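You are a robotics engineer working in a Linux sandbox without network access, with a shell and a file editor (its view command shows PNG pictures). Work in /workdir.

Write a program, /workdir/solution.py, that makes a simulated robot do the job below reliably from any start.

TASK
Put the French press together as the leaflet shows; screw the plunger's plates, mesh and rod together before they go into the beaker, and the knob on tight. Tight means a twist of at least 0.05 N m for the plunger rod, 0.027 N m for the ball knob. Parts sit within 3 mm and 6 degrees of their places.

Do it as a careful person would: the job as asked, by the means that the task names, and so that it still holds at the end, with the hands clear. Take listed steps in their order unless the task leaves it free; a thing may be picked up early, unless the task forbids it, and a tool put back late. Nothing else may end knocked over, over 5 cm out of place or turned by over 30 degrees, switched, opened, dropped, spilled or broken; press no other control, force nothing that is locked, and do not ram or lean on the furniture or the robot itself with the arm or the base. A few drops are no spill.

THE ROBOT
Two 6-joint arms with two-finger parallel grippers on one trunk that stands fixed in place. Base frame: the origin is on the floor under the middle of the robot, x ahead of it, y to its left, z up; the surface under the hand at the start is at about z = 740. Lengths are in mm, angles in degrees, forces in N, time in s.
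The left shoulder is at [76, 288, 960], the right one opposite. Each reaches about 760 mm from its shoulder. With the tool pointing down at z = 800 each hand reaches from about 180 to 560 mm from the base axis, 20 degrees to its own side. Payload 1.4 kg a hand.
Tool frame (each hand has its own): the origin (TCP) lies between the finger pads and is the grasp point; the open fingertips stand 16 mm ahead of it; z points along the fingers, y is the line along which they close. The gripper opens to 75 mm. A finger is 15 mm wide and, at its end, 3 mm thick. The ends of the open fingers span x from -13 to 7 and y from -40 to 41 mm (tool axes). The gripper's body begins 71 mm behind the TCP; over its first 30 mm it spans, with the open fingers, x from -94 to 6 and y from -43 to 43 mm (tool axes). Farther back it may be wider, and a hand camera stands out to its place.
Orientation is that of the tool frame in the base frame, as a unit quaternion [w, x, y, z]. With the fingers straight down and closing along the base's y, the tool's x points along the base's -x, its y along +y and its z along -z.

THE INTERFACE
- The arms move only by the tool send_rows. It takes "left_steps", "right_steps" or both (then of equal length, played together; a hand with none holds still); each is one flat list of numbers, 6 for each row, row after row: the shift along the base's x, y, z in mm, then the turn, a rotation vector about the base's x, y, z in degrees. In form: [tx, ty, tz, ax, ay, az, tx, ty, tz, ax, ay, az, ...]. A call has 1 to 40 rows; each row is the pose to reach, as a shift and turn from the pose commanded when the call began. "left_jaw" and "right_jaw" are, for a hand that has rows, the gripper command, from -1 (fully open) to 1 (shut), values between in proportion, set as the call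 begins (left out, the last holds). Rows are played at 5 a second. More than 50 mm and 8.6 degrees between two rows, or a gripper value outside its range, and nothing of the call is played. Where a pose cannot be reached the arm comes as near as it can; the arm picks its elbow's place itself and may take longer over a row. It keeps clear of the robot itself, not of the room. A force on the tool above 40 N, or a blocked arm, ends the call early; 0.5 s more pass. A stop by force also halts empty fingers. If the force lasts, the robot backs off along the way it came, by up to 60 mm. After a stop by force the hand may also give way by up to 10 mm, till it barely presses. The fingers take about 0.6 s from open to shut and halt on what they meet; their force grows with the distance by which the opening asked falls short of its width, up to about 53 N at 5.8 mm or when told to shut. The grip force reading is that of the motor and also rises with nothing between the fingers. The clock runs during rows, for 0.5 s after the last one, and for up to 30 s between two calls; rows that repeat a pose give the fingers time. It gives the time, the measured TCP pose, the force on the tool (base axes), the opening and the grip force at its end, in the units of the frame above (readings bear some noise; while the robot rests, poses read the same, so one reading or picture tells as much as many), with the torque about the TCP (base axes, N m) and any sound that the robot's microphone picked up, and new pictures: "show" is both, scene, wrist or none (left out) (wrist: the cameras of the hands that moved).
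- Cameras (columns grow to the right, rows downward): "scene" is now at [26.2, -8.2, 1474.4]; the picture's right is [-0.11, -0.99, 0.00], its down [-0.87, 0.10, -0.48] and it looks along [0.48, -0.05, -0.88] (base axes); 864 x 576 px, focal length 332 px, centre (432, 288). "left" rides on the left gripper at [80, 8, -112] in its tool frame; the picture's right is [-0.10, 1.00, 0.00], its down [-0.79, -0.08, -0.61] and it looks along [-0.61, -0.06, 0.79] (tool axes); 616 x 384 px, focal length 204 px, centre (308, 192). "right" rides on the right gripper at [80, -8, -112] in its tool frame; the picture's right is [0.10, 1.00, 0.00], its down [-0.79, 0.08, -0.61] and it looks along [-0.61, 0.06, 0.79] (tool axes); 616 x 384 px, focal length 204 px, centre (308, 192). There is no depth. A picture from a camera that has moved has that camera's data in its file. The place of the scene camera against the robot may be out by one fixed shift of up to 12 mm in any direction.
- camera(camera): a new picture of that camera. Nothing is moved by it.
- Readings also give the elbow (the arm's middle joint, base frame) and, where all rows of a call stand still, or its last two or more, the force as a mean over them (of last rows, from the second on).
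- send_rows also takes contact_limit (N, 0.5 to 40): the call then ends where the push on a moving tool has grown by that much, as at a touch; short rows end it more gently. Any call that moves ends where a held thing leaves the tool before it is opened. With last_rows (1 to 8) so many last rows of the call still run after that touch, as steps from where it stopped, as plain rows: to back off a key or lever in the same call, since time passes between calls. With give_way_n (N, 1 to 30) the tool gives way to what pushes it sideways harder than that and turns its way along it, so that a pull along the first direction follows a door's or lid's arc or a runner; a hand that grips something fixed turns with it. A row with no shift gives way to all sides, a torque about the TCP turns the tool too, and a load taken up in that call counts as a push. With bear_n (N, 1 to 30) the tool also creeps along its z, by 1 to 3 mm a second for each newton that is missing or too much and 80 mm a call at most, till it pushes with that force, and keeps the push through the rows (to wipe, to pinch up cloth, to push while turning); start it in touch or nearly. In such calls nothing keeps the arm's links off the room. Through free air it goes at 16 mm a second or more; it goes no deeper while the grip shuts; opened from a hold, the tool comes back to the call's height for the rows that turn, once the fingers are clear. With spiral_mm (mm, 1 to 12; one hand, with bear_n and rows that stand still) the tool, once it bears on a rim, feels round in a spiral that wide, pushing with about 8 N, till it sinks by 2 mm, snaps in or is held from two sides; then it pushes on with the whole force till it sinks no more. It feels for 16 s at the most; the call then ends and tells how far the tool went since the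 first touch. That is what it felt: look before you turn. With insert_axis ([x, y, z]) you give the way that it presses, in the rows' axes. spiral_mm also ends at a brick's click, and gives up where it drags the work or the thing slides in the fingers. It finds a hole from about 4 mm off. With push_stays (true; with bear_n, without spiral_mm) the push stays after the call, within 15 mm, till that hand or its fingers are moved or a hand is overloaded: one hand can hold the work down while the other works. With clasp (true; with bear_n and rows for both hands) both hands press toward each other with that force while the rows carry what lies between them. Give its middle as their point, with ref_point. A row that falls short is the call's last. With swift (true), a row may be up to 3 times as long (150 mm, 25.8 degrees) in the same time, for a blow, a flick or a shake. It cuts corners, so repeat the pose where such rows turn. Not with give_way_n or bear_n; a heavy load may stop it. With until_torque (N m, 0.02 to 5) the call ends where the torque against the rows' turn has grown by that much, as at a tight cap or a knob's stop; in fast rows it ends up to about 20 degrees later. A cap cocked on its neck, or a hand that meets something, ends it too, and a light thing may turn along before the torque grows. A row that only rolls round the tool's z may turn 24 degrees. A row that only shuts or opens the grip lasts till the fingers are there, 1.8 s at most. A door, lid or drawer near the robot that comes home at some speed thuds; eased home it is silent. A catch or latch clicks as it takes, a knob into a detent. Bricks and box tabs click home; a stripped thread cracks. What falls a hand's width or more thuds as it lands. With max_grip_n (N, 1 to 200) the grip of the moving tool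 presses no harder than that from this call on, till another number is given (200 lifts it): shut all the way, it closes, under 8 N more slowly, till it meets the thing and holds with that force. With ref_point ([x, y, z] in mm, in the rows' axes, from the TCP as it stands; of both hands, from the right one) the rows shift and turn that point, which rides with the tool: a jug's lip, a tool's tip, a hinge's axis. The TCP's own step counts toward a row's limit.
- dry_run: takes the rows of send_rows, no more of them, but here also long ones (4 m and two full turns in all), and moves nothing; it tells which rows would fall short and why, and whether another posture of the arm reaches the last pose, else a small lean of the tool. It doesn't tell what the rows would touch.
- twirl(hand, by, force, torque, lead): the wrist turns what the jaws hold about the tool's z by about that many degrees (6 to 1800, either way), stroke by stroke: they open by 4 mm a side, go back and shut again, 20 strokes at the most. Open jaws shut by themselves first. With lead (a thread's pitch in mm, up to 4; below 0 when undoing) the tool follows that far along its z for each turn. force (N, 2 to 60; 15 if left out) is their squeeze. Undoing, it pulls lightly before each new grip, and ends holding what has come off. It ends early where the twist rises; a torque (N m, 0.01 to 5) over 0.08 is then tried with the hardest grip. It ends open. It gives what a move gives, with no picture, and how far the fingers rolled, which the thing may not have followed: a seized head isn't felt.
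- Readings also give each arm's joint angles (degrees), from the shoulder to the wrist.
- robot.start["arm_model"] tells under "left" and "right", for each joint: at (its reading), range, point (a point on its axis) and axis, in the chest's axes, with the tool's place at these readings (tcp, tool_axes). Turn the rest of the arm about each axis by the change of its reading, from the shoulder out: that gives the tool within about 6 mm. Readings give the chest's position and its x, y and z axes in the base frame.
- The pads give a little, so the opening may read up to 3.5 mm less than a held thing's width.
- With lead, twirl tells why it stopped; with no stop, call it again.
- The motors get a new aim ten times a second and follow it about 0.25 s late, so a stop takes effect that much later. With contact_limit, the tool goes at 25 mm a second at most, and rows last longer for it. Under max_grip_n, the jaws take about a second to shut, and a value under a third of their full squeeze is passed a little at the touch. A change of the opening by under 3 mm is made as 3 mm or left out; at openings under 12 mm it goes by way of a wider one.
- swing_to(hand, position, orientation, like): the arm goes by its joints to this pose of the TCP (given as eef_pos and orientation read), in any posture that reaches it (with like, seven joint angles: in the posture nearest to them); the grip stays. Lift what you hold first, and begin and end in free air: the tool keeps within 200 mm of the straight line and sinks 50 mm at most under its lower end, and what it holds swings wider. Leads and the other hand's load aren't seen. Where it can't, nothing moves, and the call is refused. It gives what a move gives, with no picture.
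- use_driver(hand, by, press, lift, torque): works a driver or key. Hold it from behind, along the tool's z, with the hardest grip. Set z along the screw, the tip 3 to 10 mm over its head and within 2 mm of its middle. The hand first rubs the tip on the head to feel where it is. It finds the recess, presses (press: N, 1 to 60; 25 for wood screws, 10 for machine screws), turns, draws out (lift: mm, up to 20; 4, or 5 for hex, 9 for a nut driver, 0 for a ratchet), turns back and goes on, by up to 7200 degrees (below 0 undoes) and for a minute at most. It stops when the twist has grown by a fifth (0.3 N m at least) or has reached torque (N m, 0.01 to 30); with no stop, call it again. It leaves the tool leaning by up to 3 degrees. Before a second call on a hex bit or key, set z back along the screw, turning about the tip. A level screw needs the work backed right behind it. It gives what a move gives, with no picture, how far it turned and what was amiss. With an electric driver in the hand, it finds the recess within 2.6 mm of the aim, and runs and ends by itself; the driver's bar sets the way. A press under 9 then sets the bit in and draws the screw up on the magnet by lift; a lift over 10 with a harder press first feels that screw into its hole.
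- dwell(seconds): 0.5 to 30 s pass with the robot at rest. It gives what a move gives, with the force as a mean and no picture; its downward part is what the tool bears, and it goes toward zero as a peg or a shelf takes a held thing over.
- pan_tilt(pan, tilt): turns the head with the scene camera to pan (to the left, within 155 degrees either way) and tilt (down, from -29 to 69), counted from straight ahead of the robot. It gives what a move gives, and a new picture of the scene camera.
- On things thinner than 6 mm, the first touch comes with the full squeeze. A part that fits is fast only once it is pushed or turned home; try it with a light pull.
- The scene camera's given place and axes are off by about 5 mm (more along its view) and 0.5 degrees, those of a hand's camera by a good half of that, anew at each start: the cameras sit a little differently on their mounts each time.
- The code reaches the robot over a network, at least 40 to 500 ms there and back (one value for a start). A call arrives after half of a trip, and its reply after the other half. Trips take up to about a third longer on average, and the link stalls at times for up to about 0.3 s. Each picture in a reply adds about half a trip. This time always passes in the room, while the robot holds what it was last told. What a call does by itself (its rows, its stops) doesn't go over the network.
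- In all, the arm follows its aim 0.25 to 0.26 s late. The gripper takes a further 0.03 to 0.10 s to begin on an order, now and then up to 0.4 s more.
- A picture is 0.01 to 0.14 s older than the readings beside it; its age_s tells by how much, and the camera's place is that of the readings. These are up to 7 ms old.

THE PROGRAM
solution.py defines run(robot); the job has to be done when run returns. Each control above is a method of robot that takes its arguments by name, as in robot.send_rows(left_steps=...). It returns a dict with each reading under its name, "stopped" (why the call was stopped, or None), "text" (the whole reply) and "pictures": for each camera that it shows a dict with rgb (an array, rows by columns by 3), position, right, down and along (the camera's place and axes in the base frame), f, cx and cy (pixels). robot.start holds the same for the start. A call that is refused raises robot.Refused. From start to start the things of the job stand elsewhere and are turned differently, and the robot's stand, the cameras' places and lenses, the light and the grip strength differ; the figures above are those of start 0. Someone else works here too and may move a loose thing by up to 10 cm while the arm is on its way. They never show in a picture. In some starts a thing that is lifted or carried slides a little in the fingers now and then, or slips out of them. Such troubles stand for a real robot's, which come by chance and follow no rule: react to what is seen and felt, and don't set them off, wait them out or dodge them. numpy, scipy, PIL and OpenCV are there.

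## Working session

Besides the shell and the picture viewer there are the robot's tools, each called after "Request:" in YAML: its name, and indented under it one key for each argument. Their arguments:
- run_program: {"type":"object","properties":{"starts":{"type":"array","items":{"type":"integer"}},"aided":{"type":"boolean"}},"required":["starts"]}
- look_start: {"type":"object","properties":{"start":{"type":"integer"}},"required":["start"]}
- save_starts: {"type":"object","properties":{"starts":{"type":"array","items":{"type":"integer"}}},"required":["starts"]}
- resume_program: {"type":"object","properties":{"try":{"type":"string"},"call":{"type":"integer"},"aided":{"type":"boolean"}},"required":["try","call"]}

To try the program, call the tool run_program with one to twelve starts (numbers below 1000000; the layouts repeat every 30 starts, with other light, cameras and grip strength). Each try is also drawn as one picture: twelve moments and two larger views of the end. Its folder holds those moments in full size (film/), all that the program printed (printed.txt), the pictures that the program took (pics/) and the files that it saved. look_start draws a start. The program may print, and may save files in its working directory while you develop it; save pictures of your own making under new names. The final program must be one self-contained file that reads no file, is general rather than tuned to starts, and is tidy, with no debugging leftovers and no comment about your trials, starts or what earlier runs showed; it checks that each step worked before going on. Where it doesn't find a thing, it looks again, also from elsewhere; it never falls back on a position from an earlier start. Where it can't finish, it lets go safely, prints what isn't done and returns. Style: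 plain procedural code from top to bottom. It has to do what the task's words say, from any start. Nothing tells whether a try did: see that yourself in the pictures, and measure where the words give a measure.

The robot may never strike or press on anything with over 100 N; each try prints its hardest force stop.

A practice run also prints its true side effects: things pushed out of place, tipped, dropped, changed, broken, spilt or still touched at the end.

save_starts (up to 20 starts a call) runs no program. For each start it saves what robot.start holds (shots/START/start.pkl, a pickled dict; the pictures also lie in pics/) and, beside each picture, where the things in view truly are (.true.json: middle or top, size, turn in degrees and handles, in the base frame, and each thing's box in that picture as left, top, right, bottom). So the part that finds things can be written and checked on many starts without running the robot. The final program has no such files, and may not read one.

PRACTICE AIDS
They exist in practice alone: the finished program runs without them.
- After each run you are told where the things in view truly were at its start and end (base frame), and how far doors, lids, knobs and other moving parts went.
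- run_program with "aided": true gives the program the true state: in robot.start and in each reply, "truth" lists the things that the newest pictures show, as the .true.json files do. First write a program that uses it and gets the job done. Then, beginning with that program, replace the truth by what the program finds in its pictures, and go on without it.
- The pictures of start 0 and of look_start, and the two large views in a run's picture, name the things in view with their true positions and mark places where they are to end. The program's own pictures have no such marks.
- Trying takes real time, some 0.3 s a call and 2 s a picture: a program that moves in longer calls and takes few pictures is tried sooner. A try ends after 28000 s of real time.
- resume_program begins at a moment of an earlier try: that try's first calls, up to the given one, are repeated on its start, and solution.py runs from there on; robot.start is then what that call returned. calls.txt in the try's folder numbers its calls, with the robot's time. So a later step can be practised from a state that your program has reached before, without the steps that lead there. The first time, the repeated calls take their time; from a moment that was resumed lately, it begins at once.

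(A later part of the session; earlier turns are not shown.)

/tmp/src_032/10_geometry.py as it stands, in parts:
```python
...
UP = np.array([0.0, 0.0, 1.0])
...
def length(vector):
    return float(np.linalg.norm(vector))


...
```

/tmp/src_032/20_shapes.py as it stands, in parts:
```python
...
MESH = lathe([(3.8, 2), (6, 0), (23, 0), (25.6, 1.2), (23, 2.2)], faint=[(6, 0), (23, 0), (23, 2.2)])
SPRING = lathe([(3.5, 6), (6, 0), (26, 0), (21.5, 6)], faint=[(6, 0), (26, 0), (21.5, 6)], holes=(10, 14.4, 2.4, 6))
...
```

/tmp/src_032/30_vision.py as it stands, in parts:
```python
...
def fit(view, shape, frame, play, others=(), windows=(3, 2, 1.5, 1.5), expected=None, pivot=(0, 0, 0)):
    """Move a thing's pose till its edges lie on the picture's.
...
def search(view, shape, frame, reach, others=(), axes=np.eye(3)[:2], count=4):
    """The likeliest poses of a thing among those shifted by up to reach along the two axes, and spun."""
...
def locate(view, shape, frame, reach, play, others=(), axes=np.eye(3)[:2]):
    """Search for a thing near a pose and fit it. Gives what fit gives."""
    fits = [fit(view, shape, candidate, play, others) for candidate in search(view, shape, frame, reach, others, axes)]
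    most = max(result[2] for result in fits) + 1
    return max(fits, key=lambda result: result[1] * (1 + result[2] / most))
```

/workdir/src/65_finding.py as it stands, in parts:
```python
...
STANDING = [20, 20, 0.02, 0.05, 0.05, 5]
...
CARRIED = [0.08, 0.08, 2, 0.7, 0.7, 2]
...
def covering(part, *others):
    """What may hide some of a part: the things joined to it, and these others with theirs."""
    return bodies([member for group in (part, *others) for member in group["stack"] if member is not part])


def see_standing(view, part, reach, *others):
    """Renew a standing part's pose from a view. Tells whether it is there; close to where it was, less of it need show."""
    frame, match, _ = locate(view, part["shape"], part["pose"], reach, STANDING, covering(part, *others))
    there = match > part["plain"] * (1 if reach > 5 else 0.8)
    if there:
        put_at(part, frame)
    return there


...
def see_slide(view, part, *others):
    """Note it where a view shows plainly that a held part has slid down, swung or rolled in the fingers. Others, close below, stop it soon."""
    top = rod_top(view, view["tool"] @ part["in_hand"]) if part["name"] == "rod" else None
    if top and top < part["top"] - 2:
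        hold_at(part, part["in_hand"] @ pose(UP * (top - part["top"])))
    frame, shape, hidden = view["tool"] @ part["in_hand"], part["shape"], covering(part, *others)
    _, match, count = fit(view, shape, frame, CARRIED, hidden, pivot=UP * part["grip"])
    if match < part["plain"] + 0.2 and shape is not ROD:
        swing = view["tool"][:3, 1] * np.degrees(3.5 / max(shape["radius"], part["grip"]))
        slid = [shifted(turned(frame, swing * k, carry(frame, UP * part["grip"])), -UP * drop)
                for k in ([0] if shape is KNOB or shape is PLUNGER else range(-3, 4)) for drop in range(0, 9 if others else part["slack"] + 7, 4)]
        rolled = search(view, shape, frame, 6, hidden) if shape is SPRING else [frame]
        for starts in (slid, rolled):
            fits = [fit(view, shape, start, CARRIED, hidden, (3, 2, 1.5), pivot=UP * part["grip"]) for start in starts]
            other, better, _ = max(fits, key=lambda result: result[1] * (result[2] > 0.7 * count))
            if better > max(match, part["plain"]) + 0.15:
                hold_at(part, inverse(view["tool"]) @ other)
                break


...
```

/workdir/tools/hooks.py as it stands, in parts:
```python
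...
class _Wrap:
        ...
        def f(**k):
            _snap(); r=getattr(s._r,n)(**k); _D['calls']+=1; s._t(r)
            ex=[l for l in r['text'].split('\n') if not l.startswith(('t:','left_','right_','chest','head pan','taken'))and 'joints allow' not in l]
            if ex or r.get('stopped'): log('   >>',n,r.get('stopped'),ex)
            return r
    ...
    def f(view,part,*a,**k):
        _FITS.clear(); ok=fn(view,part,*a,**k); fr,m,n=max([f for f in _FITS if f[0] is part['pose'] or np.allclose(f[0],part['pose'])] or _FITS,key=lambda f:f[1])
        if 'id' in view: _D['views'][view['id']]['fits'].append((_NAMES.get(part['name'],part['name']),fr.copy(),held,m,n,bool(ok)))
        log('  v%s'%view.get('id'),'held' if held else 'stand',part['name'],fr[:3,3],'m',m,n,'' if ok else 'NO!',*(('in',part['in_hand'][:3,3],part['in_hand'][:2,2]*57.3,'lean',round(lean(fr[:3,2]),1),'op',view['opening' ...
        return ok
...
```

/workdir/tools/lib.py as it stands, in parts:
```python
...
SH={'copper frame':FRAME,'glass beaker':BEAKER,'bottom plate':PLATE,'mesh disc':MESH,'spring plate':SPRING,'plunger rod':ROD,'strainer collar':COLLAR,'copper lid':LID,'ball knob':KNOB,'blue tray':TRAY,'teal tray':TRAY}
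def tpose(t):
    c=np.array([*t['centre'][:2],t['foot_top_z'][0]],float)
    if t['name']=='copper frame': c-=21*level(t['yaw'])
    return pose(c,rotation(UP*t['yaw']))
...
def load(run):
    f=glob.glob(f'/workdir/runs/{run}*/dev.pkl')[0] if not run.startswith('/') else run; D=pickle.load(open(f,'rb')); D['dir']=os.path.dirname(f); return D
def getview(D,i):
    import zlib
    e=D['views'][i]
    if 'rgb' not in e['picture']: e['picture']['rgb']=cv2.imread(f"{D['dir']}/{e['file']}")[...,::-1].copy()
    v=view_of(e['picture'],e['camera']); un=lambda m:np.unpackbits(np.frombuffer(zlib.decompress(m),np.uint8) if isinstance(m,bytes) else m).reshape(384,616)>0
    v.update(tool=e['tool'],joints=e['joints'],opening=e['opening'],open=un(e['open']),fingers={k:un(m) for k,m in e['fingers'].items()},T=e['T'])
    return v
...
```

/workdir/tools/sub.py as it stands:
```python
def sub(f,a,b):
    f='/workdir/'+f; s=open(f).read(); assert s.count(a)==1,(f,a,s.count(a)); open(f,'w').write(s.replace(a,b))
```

View /workdir/view/a.png

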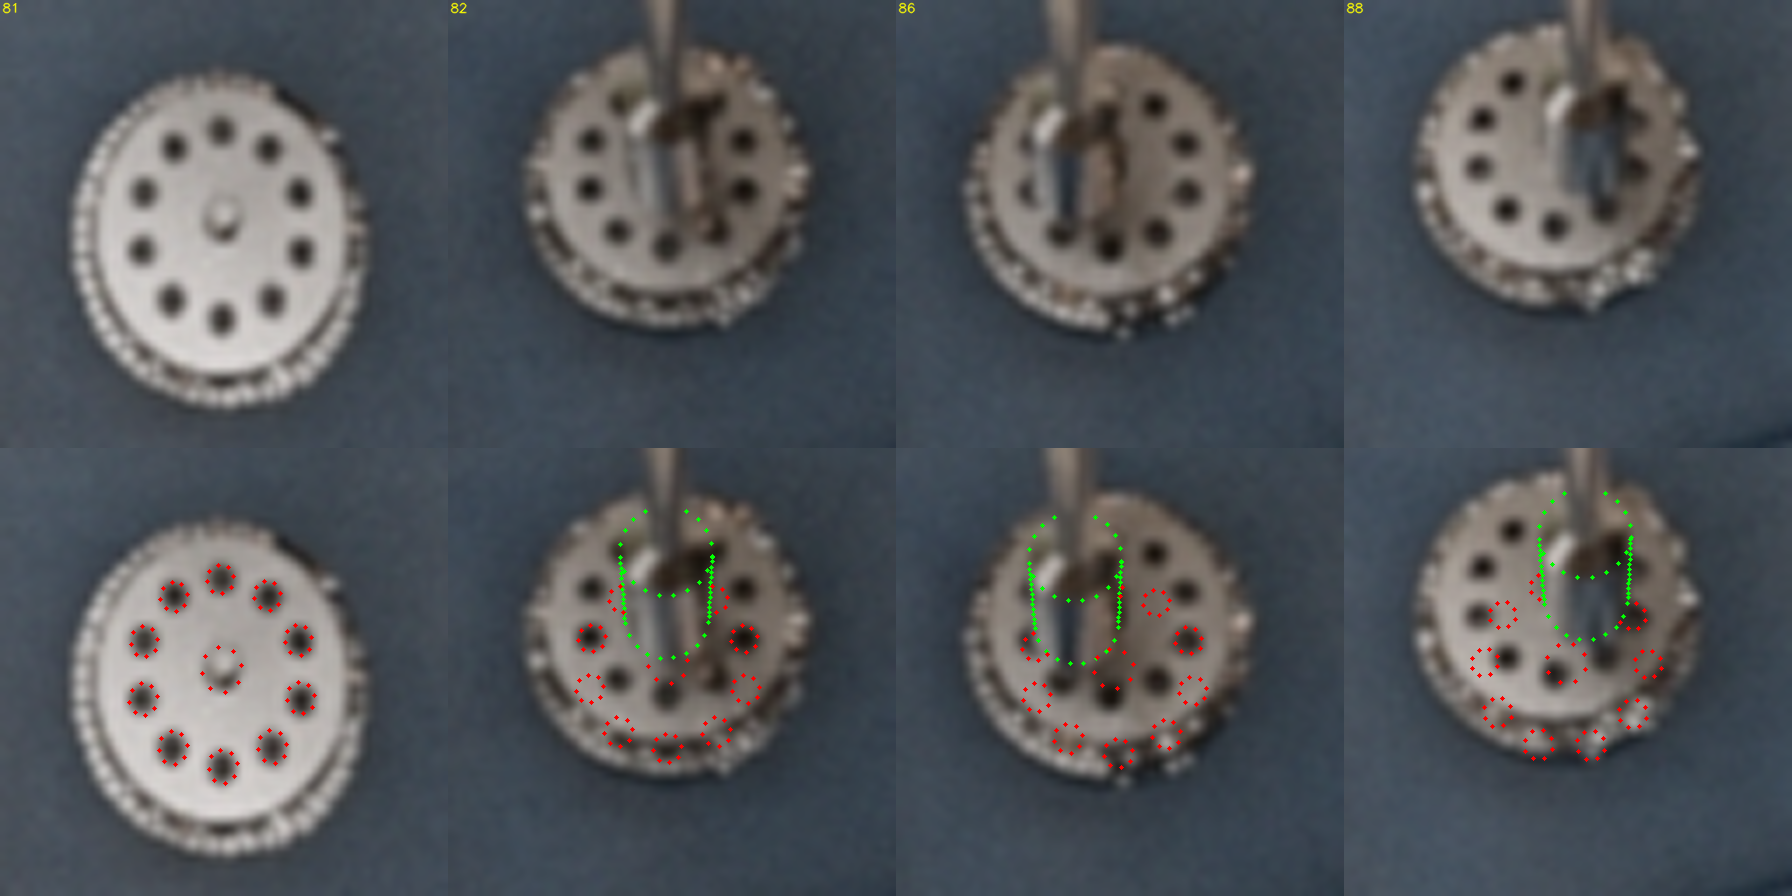

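```bash
cd /workdir; n=$(grep -n "take mesh" runs/037_start140/log.txt | head -1 | cut -d: -f1); W=170 tools/L 037_start140 $((n-6)) $((n+40)); cat tools/lib.py
```

```text
[116 223] best_stance pitch 0 twist 30
[117 227] v39 stand mesh [503.1 286.2 756.] m 0.98 74 y 0 dz -0.5 | 506 288 756 t0 y-92
[118 228] v40 stand mesh [503.6 285.6 756.] m 0.82 90 y 1 dz -0.9 | 506 288 756 t0 y-92
[120 230] v41 stand mesh [503.1 284.9 756.] m 0.83 102 y 1 dz -0.8 | 506 288 756 t0 y-92
[121 232] v42 held mesh [502.3 286.3 756.] m 0.8 84 in [-2.7 0.2 5.5] [-0.1 -0.2] lean 0 op 50.5 | 505 289 756 t1 y-92
[123 236] v43 held mesh [500.8 286. 784.2] m 0.2 78 NO! in [-2.7 0.2 5.5] [-0.1 -0.2] lean 0.8 op 48.6 | 508 291 781 t3 y-76
[123 236] take mesh 
[123 236] best_stance pitch 0 twist 15
[124 238] v44 held mesh [443.7 295.9 798.6] m 0.25 78 NO! in [-2.7 0.2 5.5] [-0.1 -0.2] lean 0.1 op 48.6 | 450 299 795 t2 y-91
[124 238] v44 stand bottom plate [414.4 289.8 744.] m 0.94 172 y 88 dz -0.5 | 416 292 744 t0 y-92
[126 241] v45 held mesh [414.4 291.2 787.5] m 0.26 78 NO! in [-2.7 0.2 5.5] [-0.1 -0.2] lean 0.3 op 48.6 | 421 296 784 t2 y-91
[126 241] v45 stand bottom plate [414.6 288.2 744.] m 0.86 81 y 146 dz -0.7 | 416 292 744 t0 y-92
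[129 243] v46 held mesh [414.1 288.2 781.] m 0.28 78 NO! in [-2.7 0.2 5.5] [-0.1 -0.2] lean 0.5 op 48.6 | 420 293 777 t2 y-91
[129 243] v46 stand bottom plate [414.5 288.1 744.] m 0.82 64 y 147 dz -1.6 | 416 292 744 t0 y-92
[133 248] feel_down bottom plate 30.72 
[134 248] v47 held mesh [414.5 288.2 775.9] m 0.25 78 NO! in [-2.7 0.2 5.5] [-0.1 -0.2] lean 0.4 op 48.6 | 420 292 773 t2 y-91
[134 248] v47 stand bottom plate [414.6 288.6 744.] m 0.85 60 y 148 dz -2.4 | 416 292 744 t0 y-92
[136 249] v48 held mesh [414.3 287.8 776.5] m 0.33 81 NO! in [-2.7 0.2 5.5] [-0.1 -0.2] lean 0.4 op 48.6 | 420 292 773 t2 y-91
[136 249] v48 stand bottom plate [414.7 288.1 744.] m 0.83 60 y 147 dz -2.2 | 416 292 744 t0 y-92
[141 253] v49 held mesh [416.7 288.8 781.] m 0.29 78 NO! in [-2.7 0.2 5.5] [-0.1 -0.2] lean 0.4 op 48.6 | 423 292 777 t2 y-91
[141 253] v49 stand bottom plate [414.3 289.2 744.] m 0.86 76 y 148 dz -1.2 | 416 292 744 t0 y-92
[143 255] v50 held mesh [415.2 289.9 780.1] m 0.25 78 NO! in [-2.7 0.2 5.5] [-0.1 -0.2] lean 0.1 op 48.6 | 421 293 776 t2 y-91
[143 255] v50 stand bottom plate [414.6 290.2 744.] m 0.86 66 y 148 dz -1 | 416 292 744 t0 y-92
[148 259] v51 held mesh [416.3 291. 781.2] m 0.28 78 NO! in [-2.7 0.2 5.5] [-0.1 -0.2] lean 0.3 op 48.6 | 423 294 777 t2 y-91
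[148 259] v51 stand bottom plate [414.4 290. 744.] m 0.89 78 y -153 dz -0.7 | 416 292 744 t0 y-92
[153 264] feel_down bottom plate 30.5 
[154 264] v52 held mesh [415.7 290.8 776.3] m 0.42 81 NO! in [-2.7 0.2 5.5] [-0.1 -0.2] lean 0.5 op 48.6 | 422 294 772 t2 y-91
[154 264] v52 stand bottom plate [414.5 289.7 744.] m 0.8 68 y -153 dz -2.4 | 416 292 744 t0 y-92
[156 266] v53 held mesh [415.5 290.9 777.] m 0.38 81 NO! in [-2.7 0.2 5.5] [-0.1 -0.2] lean 0.5 op 48.6 | 422 294 773 t2 y-91
[156 266] v53 stand bottom plate [414.5 289.8 744.] m 0.81 65 y -94 dz -1.5 | 416 292 744 t0 y-92
[161 270] v54 held mesh [411.9 290.1 780.4] m 0.27 78 NO! in [-2.7 0.2 5.5] [-0.1 -0.2] lean 0.1 op 48.6 | 418 294 776 t3 y-91
[161 270] v54 stand bottom plate [414.7 289. 744.] m 0.79 57 y -92 dz -1.4 | 416 292 744 t0 y-92
[166 275] v55 held mesh [413.1 289.4 780.7] m 0.29 78 NO! in [-2.7 0.2 5.5] [-0.1 -0.2] lean 0.2 op 48.6 | 419 294 777 t2 y-91
[166 275] v55 stand bottom plate [414.6 288.6 744.] m 0.86 59 y -91 dz -1.3 | 416 292 744 t0 y-92
[172 281] feel_down bottom plate 30.23 
[173 281] v56 held mesh [412.9 288.6 775.8] m 0.42 81 NO! in [-2.7 0.2 5.5] [-0.1 -0.2] lean 0.5 op 48.6 | 419 293 772 t3 y-91
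[173 281] v56 stand bottom plate [414.5 287.9 744.] m 0.78 57 y -92 dz -1.4 | 416 292 744 t0 y-93
[175 282] v57 held mesh [413. 289. 776.4] m 0.41 81 NO! in [-2.7 0.2 5.5] [-0.1 -0.2] lean 0.6 op 48.6 | 419 293 772 t3 y-91
[175 282] v57 stand bottom plate [414.8 288.2 744.] m 0.75 58 y -93 dz -1 | 416 292 744 t0 y-93
[178 285] v58 held mesh [416.4 287.6 780.] m 0.39 81 NO! in [-2.7 0.2 5.5] [-0.1 -0.2] lean 0.5 op 48.6 | 423 292 776 t3 y-91
[178 285] v58 stand bottom plate [414.5 288. 744.] m 0.83 76 y -93 dz -1.7 | 416 292 744 t0 y-93
[182 289] feel_down bottom plate 30.39 
[183 289] v59 held mesh [416.8 287.3 776.2] m 0.37 81 NO! in [-2.7 0.2 5.5] [-0.1 -0.2] lean 0.6 op 48.6 | 423 291 772 t3 y-91
[183 289] v59 stand bottom plate [414.5 288.5 744.] m 0.83 66 y -93 dz -1.8 | 416 292 744 t0 y-93
[185 291] v60 held mesh [416.6 286.8 776.6] m 0.38 81 NO! in [-2.7 0.2 5.5] [-0.1 -0.2] lean 0.5 op 48.6 | 423 291 772 t3 y-91
[185 291] v60 stand bottom plate [414.4 288.1 744.] m 0.82 69 y -93 dz -1.7 | 416 292 744 t0 y-93
[190 295] v61 held mesh [412.9 287.5 781.7] m 0.36 81 NO! in [-2.7 0.2 5.5] [-0.1 -0.2] lean 0.1 op 48.6 | 419 291 777 t3 y-91
import glob,pickle,sys,os
for _f in sorted(glob.glob('/workdir/src/*.py')): exec(compile(open(_f).read(),_f,'exec'))
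np.set_printoptions(precision=2,suppress=True,linewidth=200)
SH={'copper frame':FRAME,'glass beaker':BEAKER,'bottom plate':PLATE,'mesh disc':MESH,'spring plate':SPRING,'plunger rod':ROD,'strainer collar':COLLAR,'copper lid':LID,'ball knob':KNOB,'blue tray':TRAY,'teal tray':TRAY}
def tpose(t):
    c=np.array([*t['centre'][:2],t['foot_top_z'][0]],float)
    if t['name']=='copper frame': c-=21*level(t['yaw'])
    return pose(c,rotation(UP*t['yaw']))
def overlay(view,items,k=5,pad=10,size=None):
    "items: (shape,frame,others)"
    P=[]
    for it in items:
        pts,d=edges_of(it[0],it[1],view,it[2] if len(it)>2 else ())
        pl,px,n,seen=edge_lines(view,it[1],pts,d); P.append(px[seen])
    A=np.vstack(P)
    if len(A)==0: return np.zeros((20,20,3),np.uint8)
    lo=np.floor(A.min(0)-pad); hi=A.max(0)+pad
    if size: k=size/max(hi-lo)
    M=np.array([[1/k,0,lo[0]],[0,1/k,lo[1]]])
    im=cv2.warpAffine(view['image'],M,tuple(((hi-lo)*k).astype(int)),flags=cv2.INTER_CUBIC|cv2.WARP_INVERSE_MAP)
    im=np.ascontiguousarray((255*(np.clip(im,0,255)/255)**.7).astype(np.uint8)[...,::-1])
    for px,c in zip(P,[(0,255,0),(0,0,255),(255,0,255),(0,255,255)]*3):
        for p in (px-lo)*k: cv2.circle(im,(int(p[0]*4),int(p[1]*4)),4,c,-1,cv2.LINE_AA,2)
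    return np.ascontiguousarray(im[::-1,::-1])
def sheet(ims,W=1800):
    rows=[[]];w=0
    for i in ims:
        if w+i.shape[1]>W and rows[-1]: rows.append([]);w=0
        rows[-1].append(i);w+=i.shape[1]+2
    R=[np.hstack([cv2.copyMakeBorder(i,0,max(j.shape[0] for j in r)-i.shape[0]+2,0,2,0) for i in r]) for r in rows]
    return np.vstack([cv2.copyMakeBorder(r,0,0,0,max(j.shape[1] for j in R)-r.shape[1],0) for r in R])
def label(im,t): cv2.putText(im,t,(2,12),0,.42,(0,255,255),1,cv2.LINE_AA); return im
def load(run):
    f=glob.glob(f'/workdir/runs/{run}*/dev.pkl')[0] if not run.startswith('/') else run; D=pickle.load(open(f,'rb')); D['dir']=os.path.dirname(f); return D
def getview(D,i):
    import zlib
    e=D['views'][i]
    if 'rgb' not in e['picture']: e['picture']['rgb']=cv2.imread(f"{D['dir']}/{e['file']}")[...,::-1].copy()
    v=view_of(e['picture'],e['camera']); un=lambda m:np.unpackbits(np.frombuffer(zlib.decompress(m),np.uint8) if isinstance(m,bytes) else m).reshape(384,616)>0
    v.update(tool=e['tool'],joints=e['joints'],opening=e['opening'],open=un(e['open']),fingers={k:un(m) for k,m in e['fingers'].items()},T=e['T'])
    return v
_C={}
def refviews(tag,side=None):
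    for (s,i),(t,sd,tool,cam) in pickle.load(open('/workdir/tools/ref010.pkl','rb')).items():
        if t==tag and side in(None,sd):
            if s not in _C: _C[s]=load(f'010_start{s}')
            v=getview(_C[s],i); v['tool']=tool; v['camera']=cam; v['T']=_C[s]['T']; v['s']=s; v['i']=i
            yield v
def crop(view,shape,frame,size=290,pad=8):
    pts,d=edges_of(shape,frame,view); A=project(view,carry(frame,pts)); lo=np.floor(A.min(0)-pad); hi=A.max(0)+pad; k=size/max(hi-lo)
    im=cv2.warpAffine(view['image'],np.array([[1/k,0,lo[0]],[0,1/k,lo[1]]]),tuple(((hi-lo)*k).astype(int)),flags=cv2.INTER_CUBIC|cv2.WARP_INVERSE_MAP)
    return np.ascontiguousarray((255*(np.clip(im,0,255)/255)**.7).astype(np.uint8)[::-1,::-1,::-1])
```

```bash
cd /workdir; cat > /tmp/t1.py <<'E'
exec(open('/workdir/tools/lib.py').read())
PL={'copper frame':.28,'glass beaker':.25,'bottom plate':.52,'mesh disc':.48,'spring plate':.46,'plunger rod':.39,'strainer collar':.28,'copper lid':.44,'ball knob':.38}
for d in sorted(glob.glob('/workdir/runs/'+sys.argv[1]+'_start*')):
    D=load(d+'/dev.pkl'); n=0
    for i,e in enumerate(D['views']):
        for name,fr,held,m,cnt,ok in e['fits']:
            if held and name in sys.argv[2].split(',') and m<PL[name]+.2:
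                v=getview(D,i); n+=1
                hidden=[(SH[f[0]],f[1]) for f in e['fits'] if not f[2]]
                sh=SH[name]
                fits=[fit(v,sh,s,CARRIED,hidden,(3,2,1.5),pivot=UP*1) for s in search(v,sh,fr,6,hidden)]
                o,b,c=max(fits,key=lambda r:r[1]*(r[2]>.7*cnt))
                if b>max(m,PL[name])+.1:
                    t=e['T'].get(name); st=[f for f in e['fits'] if not f[2]]
                    err=''
                    if st and t and st[0][0] in e['T']:
                        rel=(tpose(t)-tpose(e['T'][st[0][0]]))[:3,3]
                        err=f"olderr {(fr-st[0][1])[:3,3]-rel} newerr {(o-st[0][1])[:3,3]-rel}"
                    print(d[-12:],i,name,round(m,2),round(b,2),(o-fr)[:3,3],err)
    print(d[-12:],'low',n,flush=True)
E
(python3 /tmp/t1.py 037 "mesh disc,spring plate" > /tmp/o1.txt &  python3 /tmp/t1.py "03[246]" "mesh disc,spring plate" > /tmp/o2.txt; wait); grep -v "low 0" /tmp/o1.txt | head -60;  grep -v "low 0" /tmp/o2.txt | head -80
```

```text
037_start132 47 mesh disc 0.5 0.65 [-0.75  0.01  0.31] olderr [0.95 0.13 0.41] newerr [0.19 0.14 0.73]
037_start132 48 mesh disc 0.55 0.7 [-0.75  0.    0.29] olderr [1.07 0.65 1.41] newerr [0.32 0.65 1.7 ]
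037_start132 49 mesh disc 0.53 0.69 [-0.75  0.    0.26] olderr [1.33 0.22 0.52] newerr [0.58 0.22 0.78]
037_start132 low 4
037_start133 46 mesh disc 0.61 0.82 [-2.25 -0.75  0.45] olderr [ 0.35 -0.15  1.21] newerr [-1.9  -0.9   1.65]
037_start133 48 mesh disc 0.61 0.73 [-2.25 -0.75 -0.02] olderr [ 0.32 -0.72  0.88] newerr [-1.94 -1.47  0.87]
037_start133 50 mesh disc 0.62 0.79 [ 1.5   0.74 -1.32] olderr [ 0.84 -0.19  1.74] newerr [2.34 0.55 0.42]
037_start133 51 mesh disc 0.61 0.78 [ 1.5   0.74 -1.32] olderr [0.3  0.12 0.83] newerr [ 1.8   0.85 -0.48]
037_start133 low 8
037_start134 low 8
037_start135 42 mesh disc 0.44 0.62 [ 3.    1.49 -2.11] 
037_start135 low 3
037_start136 low 3
037_start137 41 mesh disc 0.44 0.67 [ 0.   -0.    0.93] 
037_start137 45 mesh disc 0.6 0.71 [-0.75 -0.01  0.9 ] olderr [0.51 0.35 0.41] newerr [-0.24  0.34  1.31]
037_start137 low 6
037_start138 low 1
037_start139 43 mesh disc 0.45 0.65 [ 1.5  -0.   -1.17] 
037_start139 47 mesh disc 0.5 0.6 [ 0.75  0.   -0.56] olderr [-4.01 -0.48  4.25] newerr [-3.27 -0.48  3.7 ]
037_start139 48 mesh disc 0.49 0.62 [ 0.75  0.   -0.52] olderr [-3.49 -0.6   3.28] newerr [-2.74 -0.6   2.76]
037_start139 low 9
037_start140 43 mesh disc 0.2 0.62 [ 3.75  3.   -0.13] 
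037_start140 44 mesh disc 0.25 0.7 [ 3.75  1.5  -0.45] olderr [-4.76 -0.88  3.62] newerr [-1.01  0.62  3.17]
037_start140 45 mesh disc 0.26 0.81 [ 3.75  0.76 -0.39] olderr [-5.28 -1.06  3.48] newerr [-1.53 -0.3   3.09]
037_start140 46 mesh disc 0.28 0.78 [ 3.75  0.75 -0.17] olderr [-4.45 -0.9   4.  ] newerr [-0.7  -0.15  3.83]
037_start140 47 mesh disc 0.25 0.78 [ 3.75  1.5  -0.79] olderr [-4.14 -0.46  2.92] newerr [-0.4   1.04  2.12]
037_start140 48 mesh disc 0.33 0.75 [3.   0.76 0.59] olderr [-4.36 -0.35  3.48] newerr [-1.36  0.41  4.06]
037_start140 49 mesh disc 0.29 0.75 [ 3.75  0.76 -0.24] olderr [-4.63 -0.48  3.96] newerr [-0.88  0.28  3.72]
037_start140 50 mesh disc 0.25 0.82 [ 3.75  0.76 -0.23] olderr [-4.44 -1.34  4.07] newerr [-0.69 -0.58  3.84]
037_start140 51 mesh disc 0.28 0.73 [ 3.75  1.5  -0.6 ] olderr [-5.06 -1.05  4.22] newerr [-1.31  0.45  3.62]
037_start140 52 mesh disc 0.42 0.73 [3.   0.75 0.23] olderr [-4.78 -0.86  4.3 ] newerr [-1.78 -0.1   4.53]
037_start140 53 mesh disc 0.38 0.71 [3.   0.75 0.22] olderr [-5.06 -0.83  4.02] newerr [-2.06 -0.07  4.24]
037_start140 54 mesh disc 0.27 0.78 [ 3.75  0.76 -0.06] olderr [-4.8  -0.93  4.38] newerr [-1.05 -0.18  4.32]
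037_start140 55 mesh disc 0.29 0.81 [ 3.75  0.76 -0.37] olderr [-4.42 -1.19  3.72] newerr [-0.67 -0.43  3.36]
037_start140 56 mesh disc 0.42 0.62 [ 3.    1.5  -0.28] olderr [-4.58 -0.22  3.81] newerr [-1.58  1.28  3.54]
037_start140 57 mesh disc 0.41 0.69 [ 3.75  1.5  -1.  ] olderr [-4.86 -0.23  4.36] newerr [-1.12  1.28  3.36]
037_start140 58 mesh disc 0.39 0.63 [ 3.    1.51 -0.35] olderr [-5.08 -0.44  4.01] newerr [-2.08  1.06  3.65]
037_start140 59 mesh disc 0.37 0.67 [ 3.75  1.5  -1.09] olderr [-4.64 -0.22  4.18] newerr [-0.89  1.29  3.09]
037_start140 60 mesh disc 0.38 0.63 [ 3.    1.5  -0.42] olderr [-4.74 -0.33  4.61] newerr [-1.75  1.18  4.18]
037_start140 61 mesh disc 0.36 0.66 [ 3.74  1.5  -1.28] olderr [-4.82 -0.59  4.69] newerr [-1.08  0.91  3.41]
037_start140 62 mesh disc 0.42 0.66 [ 3.75  0.75 -0.18] olderr [-4.8  -0.42  3.62] newerr [-1.05  0.33  3.44]
037_start140 63 mesh disc 0.43 0.69 [ 3.75  0.75 -0.19] olderr [-5.15 -1.36  4.55] newerr [-1.4  -0.61  4.35]
037_start140 65 mesh disc 0.38 0.71 [ 3.75  0.75 -0.21] olderr [-5.67 -1.01  3.76] newerr [-1.92 -0.26  3.54]
037_start140 66 mesh disc 0.4 0.64 [ 3.75  1.5  -1.07] olderr [-5.92 -1.17  4.62] newerr [-2.17  0.33  3.55]
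037_start140 67 mesh disc 0.37 0.61 [ 3.75  1.5  -0.98] olderr [-6.49 -1.02  5.01] newerr [-2.74  0.48  4.03]
037_start140 69 mesh disc 0.38 0.6 [ 3.75  1.5  -0.95] olderr [-5.68 -0.98  4.36] newerr [-1.93  0.52  3.41]
037_start140 71 mesh disc 0.38 0.68 [ 3.75  1.5  -0.96] olderr [-5.97 -1.01  3.87] newerr [-2.22  0.49  2.91]
037_start140 72 mesh disc 0.39 0.65 [ 3.75  1.5  -0.96] olderr [-6.26 -1.12  4.6 ] newerr [-2.51  0.38  3.64]
037_start140 75 mesh disc 0.39 0.61 [ 3.75  1.5  -0.89] olderr [-5.28 -0.51  3.63] newerr [-1.53  0.99  2.74]
037_start140 76 mesh disc 0.42 0.61 [ 3.75  1.5  -0.89] olderr [-5.68 -0.52  4.63] newerr [-1.93  0.98  3.74]
037_start140 78 mesh disc 0.42 0.68 [ 5.24  2.25 -2.95] olderr [-5.4  -0.67  4.38] newerr [-0.16  1.58  1.43]
037_start140 79 mesh disc 0.43 0.68 [ 5.24  2.25 -2.94] olderr [-5.56 -0.81  4.72] newerr [-0.32  1.44  1.78]
037_start140 81 mesh disc 0.4 0.61 [ 3.74  1.5  -1.07] olderr [-5.69 -0.6   5.  ] newerr [-1.94  0.9   3.93]
037_start140 82 mesh disc 0.41 0.58 [ 4.49  2.99 -1.99] olderr [-5.4  -0.78  4.41] newerr [-0.91  2.21  2.42]
037_start140 83 mesh disc 0.45 0.61 [ 3.74  1.5  -1.18] olderr [-5.72 -0.91  4.78] newerr [-1.98  0.59  3.6 ]
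037_start140 84 mesh disc 0.44 0.61 [ 3.75  2.25 -1.55] olderr [-5.66 -0.84  4.74] newerr [-1.92  1.41  3.19]
037_start140 86 mesh disc 0.43 0.63 [ 3.75  1.5  -0.95] olderr [-5.31 -1.31  3.4 ] newerr [-1.57  0.2   2.45]
037_start140 87 mesh disc 0.45 0.64 [ 3.75  1.5  -0.97] olderr [-5.54 -1.19  3.88] newerr [-1.8   0.31  2.91]
037_start140 low 50
037_start148 41 mesh disc 0.62 0.82 [ 0.85 -0.86 -0.44] 
032_start103 44 mesh disc 0.36 0.65 [-1.5  -2.24  0.76] olderr [0.33 1.28 0.54] newerr [-1.17 -0.96  1.31]
032_start103 45 mesh disc 0.52 0.63 [ 0.75 -0.74 -0.37] olderr [0.56 1.5  0.49] newerr [1.31 0.76 0.12]
032_start103 46 mesh disc 0.54 0.65 [ 0.75 -0.74 -0.39] olderr [-0.1   1.38  0.55] newerr [0.65 0.64 0.16]
032_start103 50 mesh disc 0.5 0.65 [-1.5  -1.49  1.03] olderr [ 0.74  1.44 -0.35] newerr [-0.76 -0.05  0.67]
032_start103 51 mesh disc 0.53 0.66 [ 0.75 -0.74 -0.36] olderr [-0.19  1.59  0.15] newerr [ 0.55  0.85 -0.2 ]
032_start103 low 12
032_start104 47 mesh disc 0.53 0.65 [-0.    0.75 -0.39] olderr [-0.69  0.07  2.47] newerr [-0.69  0.82  2.07]
032_start104 low 8
032_start105 66 mesh disc 0.67 0.8 [-0.86  0.    0.81] olderr [-0.02 -0.17  0.87] newerr [-0.88 -0.17  1.68]
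032_start105 low 2
032_start107 46 mesh disc 0.66 0.79 [-2.24  0.    2.43] olderr [ 0.27 -0.15  0.6 ] newerr [-1.98 -0.15  3.04]
032_start107 47 mesh disc 0.62 0.74 [-0.    0.75 -0.21] olderr [-0.47 -0.28  0.41] newerr [-0.47  0.47  0.2 ]
032_start107 55 spring plate 0.46 0.57 [-0.    0.   -0.12] olderr [ 1.19  0.45 -1.03] newerr [ 1.19  0.46 -1.15]
032_start107 low 4
032_start108 low 10
032_start109 low 1
/032_start95 43 mesh disc 0.66 0.78 [-0.86 -0.85  0.93] 
/032_start95 44 mesh disc 0.66 0.8 [-0.85  0.    0.84] olderr [1.31 0.81 0.73] newerr [0.45 0.81 1.58]
/032_start95 low 4
/032_start97 44 mesh disc 0.56 0.76 [-0.   -0.    0.51] 
/032_start97 low 5
034_start103 49 mesh disc 0.55 0.67 [ 0.75 -0.01 -0.76] olderr [ 0.48  0.86 -0.33] newerr [ 1.23  0.86 -1.09]
034_start103 50 mesh disc 0.56 0.68 [ 0.75 -0.01 -0.81] olderr [ 1.32  0.85 -0.14] newerr [ 2.07  0.84 -0.96]
034_start103 51 mesh disc 0.49 0.65 [ 0.75 -0.01 -0.75] olderr [ 1.3   0.04 -0.26] newerr [ 2.05  0.04 -1.01]
034_start103 low 6
034_start109 51 mesh disc 0.64 0.75 [ 0.74  0.01 -0.64] olderr [-1.86 -0.05  3.08] newerr [-1.11 -0.04  2.45]
034_start109 low 2
034_start110 low 13
034_start111 50 spring plate 0.28 0.81 [ 3.74 -3.01 -0.28] 
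034_start111 51 spring plate 0.25 0.64 [ 3.75 -3.   -0.31] 
034_start111 53 spring plate 0.27 0.57 [3.75 1.5  0.36] olderr [-0.84 -1.04 -3.01] newerr [ 2.91  0.46 -2.66]
034_start111 54 spring plate 0.24 0.6 [ 4.5   0.76 -0.  ] olderr [-1.38 -0.82 -3.64] newerr [ 3.11 -0.06 -3.64]
034_start111 low 11
034_start112 low 4
034_start114 47 mesh disc 0.59 0.78 [ 0.75  0.73 -0.83] olderr [1.86 0.28 0.56] newerr [ 2.61  1.02 -0.27]
034_start114 48 mesh disc 0.67 0.78 [-2.25 -0.75 -0.  ] olderr [1.81 0.15 0.62] newerr [-0.44 -0.6   0.62]
034_start114 low 4
034_start115 44 mesh disc 0.62 0.73 [ 1.5   1.5  -1.97] olderr [ 1.01 -0.16  0.99] newerr [ 2.51  1.33 -0.97]
034_start115 low 1
034_start116 48 mesh disc 0.49 0.63 [ 0.   -0.75  0.63] olderr [-0.17  0.75  0.77] newerr [-0.17 -0.    1.4 ]
034_start116 low 7
034_start118 low 1
/034_start95 low 3
036_start112 low 1
036_start119 98 mesh disc 0.67 0.81 [-0.74 -0.02  0.78] olderr [-0.76  0.55  1.76] newerr [-1.5   0.53  2.55]
036_start119 low 1
036_start120 43 mesh disc 0.54 0.82 [-2.25 -0.73  2.56] olderr [-0.67 -0.23  0.49] newerr [-2.91 -0.97  3.04]
036_start120 low 4
036_start121 low 8
036_start122 low 2
036_start123 low 5
036_start124 45 mesh disc 0.51 0.67 [-1.5   0.    0.82] 
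036_start124 low 6
036_start125 47 mesh disc 0.65 0.78 [-0.86  0.    0.77] olderr [-0.37  0.5   0.07] newerr [-1.22  0.5   0.85]
036_start125 48 mesh disc 0.65 0.84 [-0.86  0.    0.84] olderr [-0.12  0.4   1.03] newerr [-0.97  0.4   1.87]
036_start125 49 mesh disc 0.68 0.84 [-0.86  0.    0.83] olderr [-0.19 -0.38  0.87] newerr [-1.04 -0.38  1.7 ]
036_start125 low 4
036_start126 44 mesh disc 0.52 0.63 [ 2.24  0.76 -1.18] 
036_start126 48 mesh disc 0.64 0.79 [-0.75  0.    0.64] olderr [0.26 0.47 0.38] newerr [-0.49  0.47  1.02]
036_start126 low 6
036_start127 44 mesh disc 0.63 0.83 [0.01 0.   0.37] 
036_start127 45 mesh disc 0.64 0.81 [0.01 0.   0.1 ] 
036_start127 46 mesh disc 0.51 0.72 [-0.86  0.    0.81] olderr [0.02 0.84 1.27] newerr [-0.83  0.84  2.08]
036_start127 47 mesh disc 0.46 0.68 [-0.86  0.01  0.58] olderr [-1.02  0.17  2.16] newerr [-1.87  0.18  2.74]
036_start127 49 mesh disc 0.63 0.74 [-0.85  0.    0.71] olderr [-0.06  0.49  1.43] newerr [-0.91  0.5   2.13]
036_start127 low 7
036_start131 55 spring plate 0.38 0.95 [ 2.26  1.47 -0.35] olderr [-3.05 -1.24  1.23] newerr [-0.79  0.23  0.88]
036_start131 56 spring plate 0.37 0.96 [ 2.26  1.47 -0.34] olderr [-2.51 -1.52  0.92] newerr [-0.25 -0.05  0.58]
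036_start131 57 spring plate 0.37 0.96 [ 2.26  1.47 -0.31] olderr [-2.21 -1.17  0.15] newerr [ 0.05  0.3  -0.15]
036_start131 58 spring plate 0.37 0.96 [ 2.26  1.47 -0.32] olderr [-2.15 -1.35  0.05] newerr [ 0.11  0.11 -0.27]
036_start131 59 spring plate 0.35 0.96 [ 2.26  1.47 -0.33] olderr [-2.31 -1.28  0.22] newerr [-0.04  0.2  -0.11]
036_start131 60 spring plate 0.4 0.97 [ 2.26  1.47 -0.32] olderr [-2.49 -1.94  1.06] newerr [-0.23 -0.48  0.74]
036_start131 61 spring plate 0.38 0.95 [ 2.26  1.47 -0.32] olderr [-2.43 -0.74  0.31] newerr [-0.17  0.73 -0.01]
036_start131 62 spring plate 0.37 0.96 [ 2.26  1.47 -0.32] olderr [-1.03 -0.37  0.68] newerr [1.23 1.1  0.37]
036_start131 63 spring plate 0.38 0.95 [ 2.24  0.78 -0.11] olderr [-2.46 -2.18  1.25] newerr [-0.22 -1.41  1.14]
036_start131 64 spring plate 0.36 0.96 [ 2.26  1.47 -0.33] olderr [-2.39 -2.13  1.3 ] newerr [-0.13 -0.65  0.97]
036_start131 65 spring plate 0.36 0.95 [ 2.24  0.78 -0.07] olderr [-2.   -2.07  0.93] newerr [ 0.24 -1.3   0.86]
036_start131 66 spring plate 0.38 0.94 [ 2.24  0.78 -0.09] olderr [-1.64 -1.51 -0.61] newerr [ 0.59 -0.73 -0.7 ]
036_start131 67 spring plate 0.34 0.95 [ 2.24  0.78 -0.13] olderr [-1.99 -1.05  0.07] newerr [ 0.25 -0.27 -0.06]
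036_start131 68 spring plate 0.38 0.94 [ 2.24  0.78 -0.1 ] olderr [-3.1  -1.06  0.89] newerr [-0.87 -0.28  0.8 ]
```

```bash
cd /workdir; cat > /tmp/t2.py <<'E'
exec(open('/workdir/tools/lib.py').read())
PL={'copper frame':.28,'glass beaker':.25,'bottom plate':.52,'mesh disc':.48,'spring plate':.46,'plunger rod':.39,'strainer collar':.28,'copper lid':.44,'ball knob':.38}
for d in sorted(glob.glob('/workdir/runs/'+sys.argv[1]+'_start*')):
    D=load(d+'/dev.pkl'); n=0
    for i,e in enumerate(D['views']):
        helds=[f for f in e['fits'] if f[2]]
        for name,fr,held,m,cnt,ok in e['fits']:
            if not held and m<PL[name]+.25 and (helds or name!='plunger rod'):
                v=getview(D,i); n+=1
                hidden=[(SH[f[0]],f[1]) for f in helds if f[0]!=name]
                sh=SH[name]
                m0=locate(v,sh,fr,3,STANDING,hidden)[1]
                o,b,c=locate(v,sh,fr,12,STANDING,hidden)
                if b>max(m0,PL[name])+.1 and length((o-fr)[:3,3])>2.5:
                    print(d[-12:],i,name,'holding',[f[0] for f in helds],round(m,2),round(m0,2),round(b,2),cnt,c,(o-fr)[:3,3],flush=True)
    print(d[-12:],'low',n,flush=True)
E
(timeout 550 python3 /tmp/t2.py 037 > /tmp/o1.txt &  timeout 550 python3 /tmp/t2.py "036" > /tmp/o2.txt; wait); grep -v "start139 .* spring" /tmp/o1.txt | head -70; grep "start139 .* spring" /tmp/o1.txt | head -5;  grep -v "low 0" /tmp/o2.txt | head -80
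```

```text
037_start132 low 14
037_start133 low 25
037_start134 low 17
037_start135 low 30
037_start136 low 17
037_start137 low 14
037_start138 low 11
037_start139 low 101
037_start140 low 31
037_start148 low 17
037_start154 low 25
037_start161 low 52
037_start139 82 spring plate holding ['plunger rod'] 0.55 0.55 0.93 71 65 [ 8.63 -2.23  0.  ]
037_start139 83 spring plate holding ['plunger rod'] 0.56 0.6 0.88 69 63 [ 8.71 -2.42 -0.  ]
037_start139 84 spring plate holding ['plunger rod'] 0.56 0.57 0.9 66 62 [ 8.53 -2.52  0.  ]
037_start139 85 spring plate holding ['plunger rod'] 0.55 0.53 0.89 69 62 [ 8.74 -2.19  0.  ]
037_start139 86 spring plate holding ['plunger rod'] 0.55 0.52 0.91 68 62 [ 9.22 -1.8   0.  ]
036_start112 low 13
036_start119 160 copper frame holding ['plunger rod'] 0.39 0.43 0.6 105 102 [-5.39  9.75  0.  ]
036_start119 164 copper frame holding ['plunger rod'] 0.46 0.41 0.62 106 121 [-7.39  9.42  0.  ]
036_start119 165 copper frame holding ['plunger rod'] 0.46 0.44 0.61 105 141 [-7.84  8.63  0.  ]
036_start119 172 copper frame holding ['plunger rod'] 0.5 0.46 0.57 104 148 [-7.59  5.99 -0.  ]
036_start119 low 57
036_start120 low 11
036_start121 low 11
036_start122 105 copper frame holding ['plunger rod'] 0.42 0.4 0.5 141 163 [-5.65 10.17 -0.  ]
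036_start122 106 copper frame holding ['plunger rod'] 0.37 0.38 0.54 141 155 [-7.52  9.06 -0.  ]
036_start122 107 copper frame holding ['plunger rod'] 0.38 0.44 0.57 144 152 [-7.9   8.96 -0.  ]
036_start122 108 copper frame holding ['plunger rod'] 0.39 0.36 0.52 139 166 [-6.61  6.69 -0.  ]
036_start122 109 copper frame holding ['plunger rod'] 0.41 0.4 0.53 146 171 [-6.68  6.84 -0.  ]
036_start122 111 copper frame holding ['plunger rod'] 0.44 0.38 0.52 145 174 [-6.27  5.85 -0.  ]
036_start122 low 31
036_start123 low 10
036_start124 low 17
036_start125 low 16
036_start126 low 14
036_start127 low 7
036_start128 low 10
036_start131 low 33
```

```bash
cd /workdir; cat > /tmp/p.py <<'E'
exec(open('tools/sub.py').read())
sub('src/65_finding.py','''    frame, match, _ = locate(view, part["shape"], part["pose"], reach, STANDING, covering(part, *others))
    there = match''','''    hidden = covering(part, *others)
    frame, match, _ = locate(view, part["shape"], part["pose"], reach, STANDING, hidden)
    if reach < 12 and match < part["plain"] + 0.25:
        farther, better, _ = locate(view, part["shape"], part["pose"], 12, STANDING, hidden)
        if better > max(match, part["plain"]) + 0.25:
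            frame, match = farther, better
    there = match''')
sub('src/65_finding.py','''        rolled = search(view, shape, frame, 6, hidden) if shape is SPRING else [frame]
        for starts in (slid, rolled):
''','''        rolled = search(view, shape, frame, 6, hidden) if shape is SPRING or shape is MESH else [frame]
        for starts, gain in [(slid, 0.15), (rolled, 0.35)]:
''')
sub('src/65_finding.py','''            if better > max(match, part["plain"]) + 0.15:
                hold_at''','''            if better > max(match + gain, part["plain"] + 0.15):
                hold_at''')
E
python3 /tmp/p.py; python3 tools/build.py tools/hooks.py; python3 tools/names.py | grep -v unused
```

```text
undefined STATE in restore
undefined STATE_CALL in restore
```

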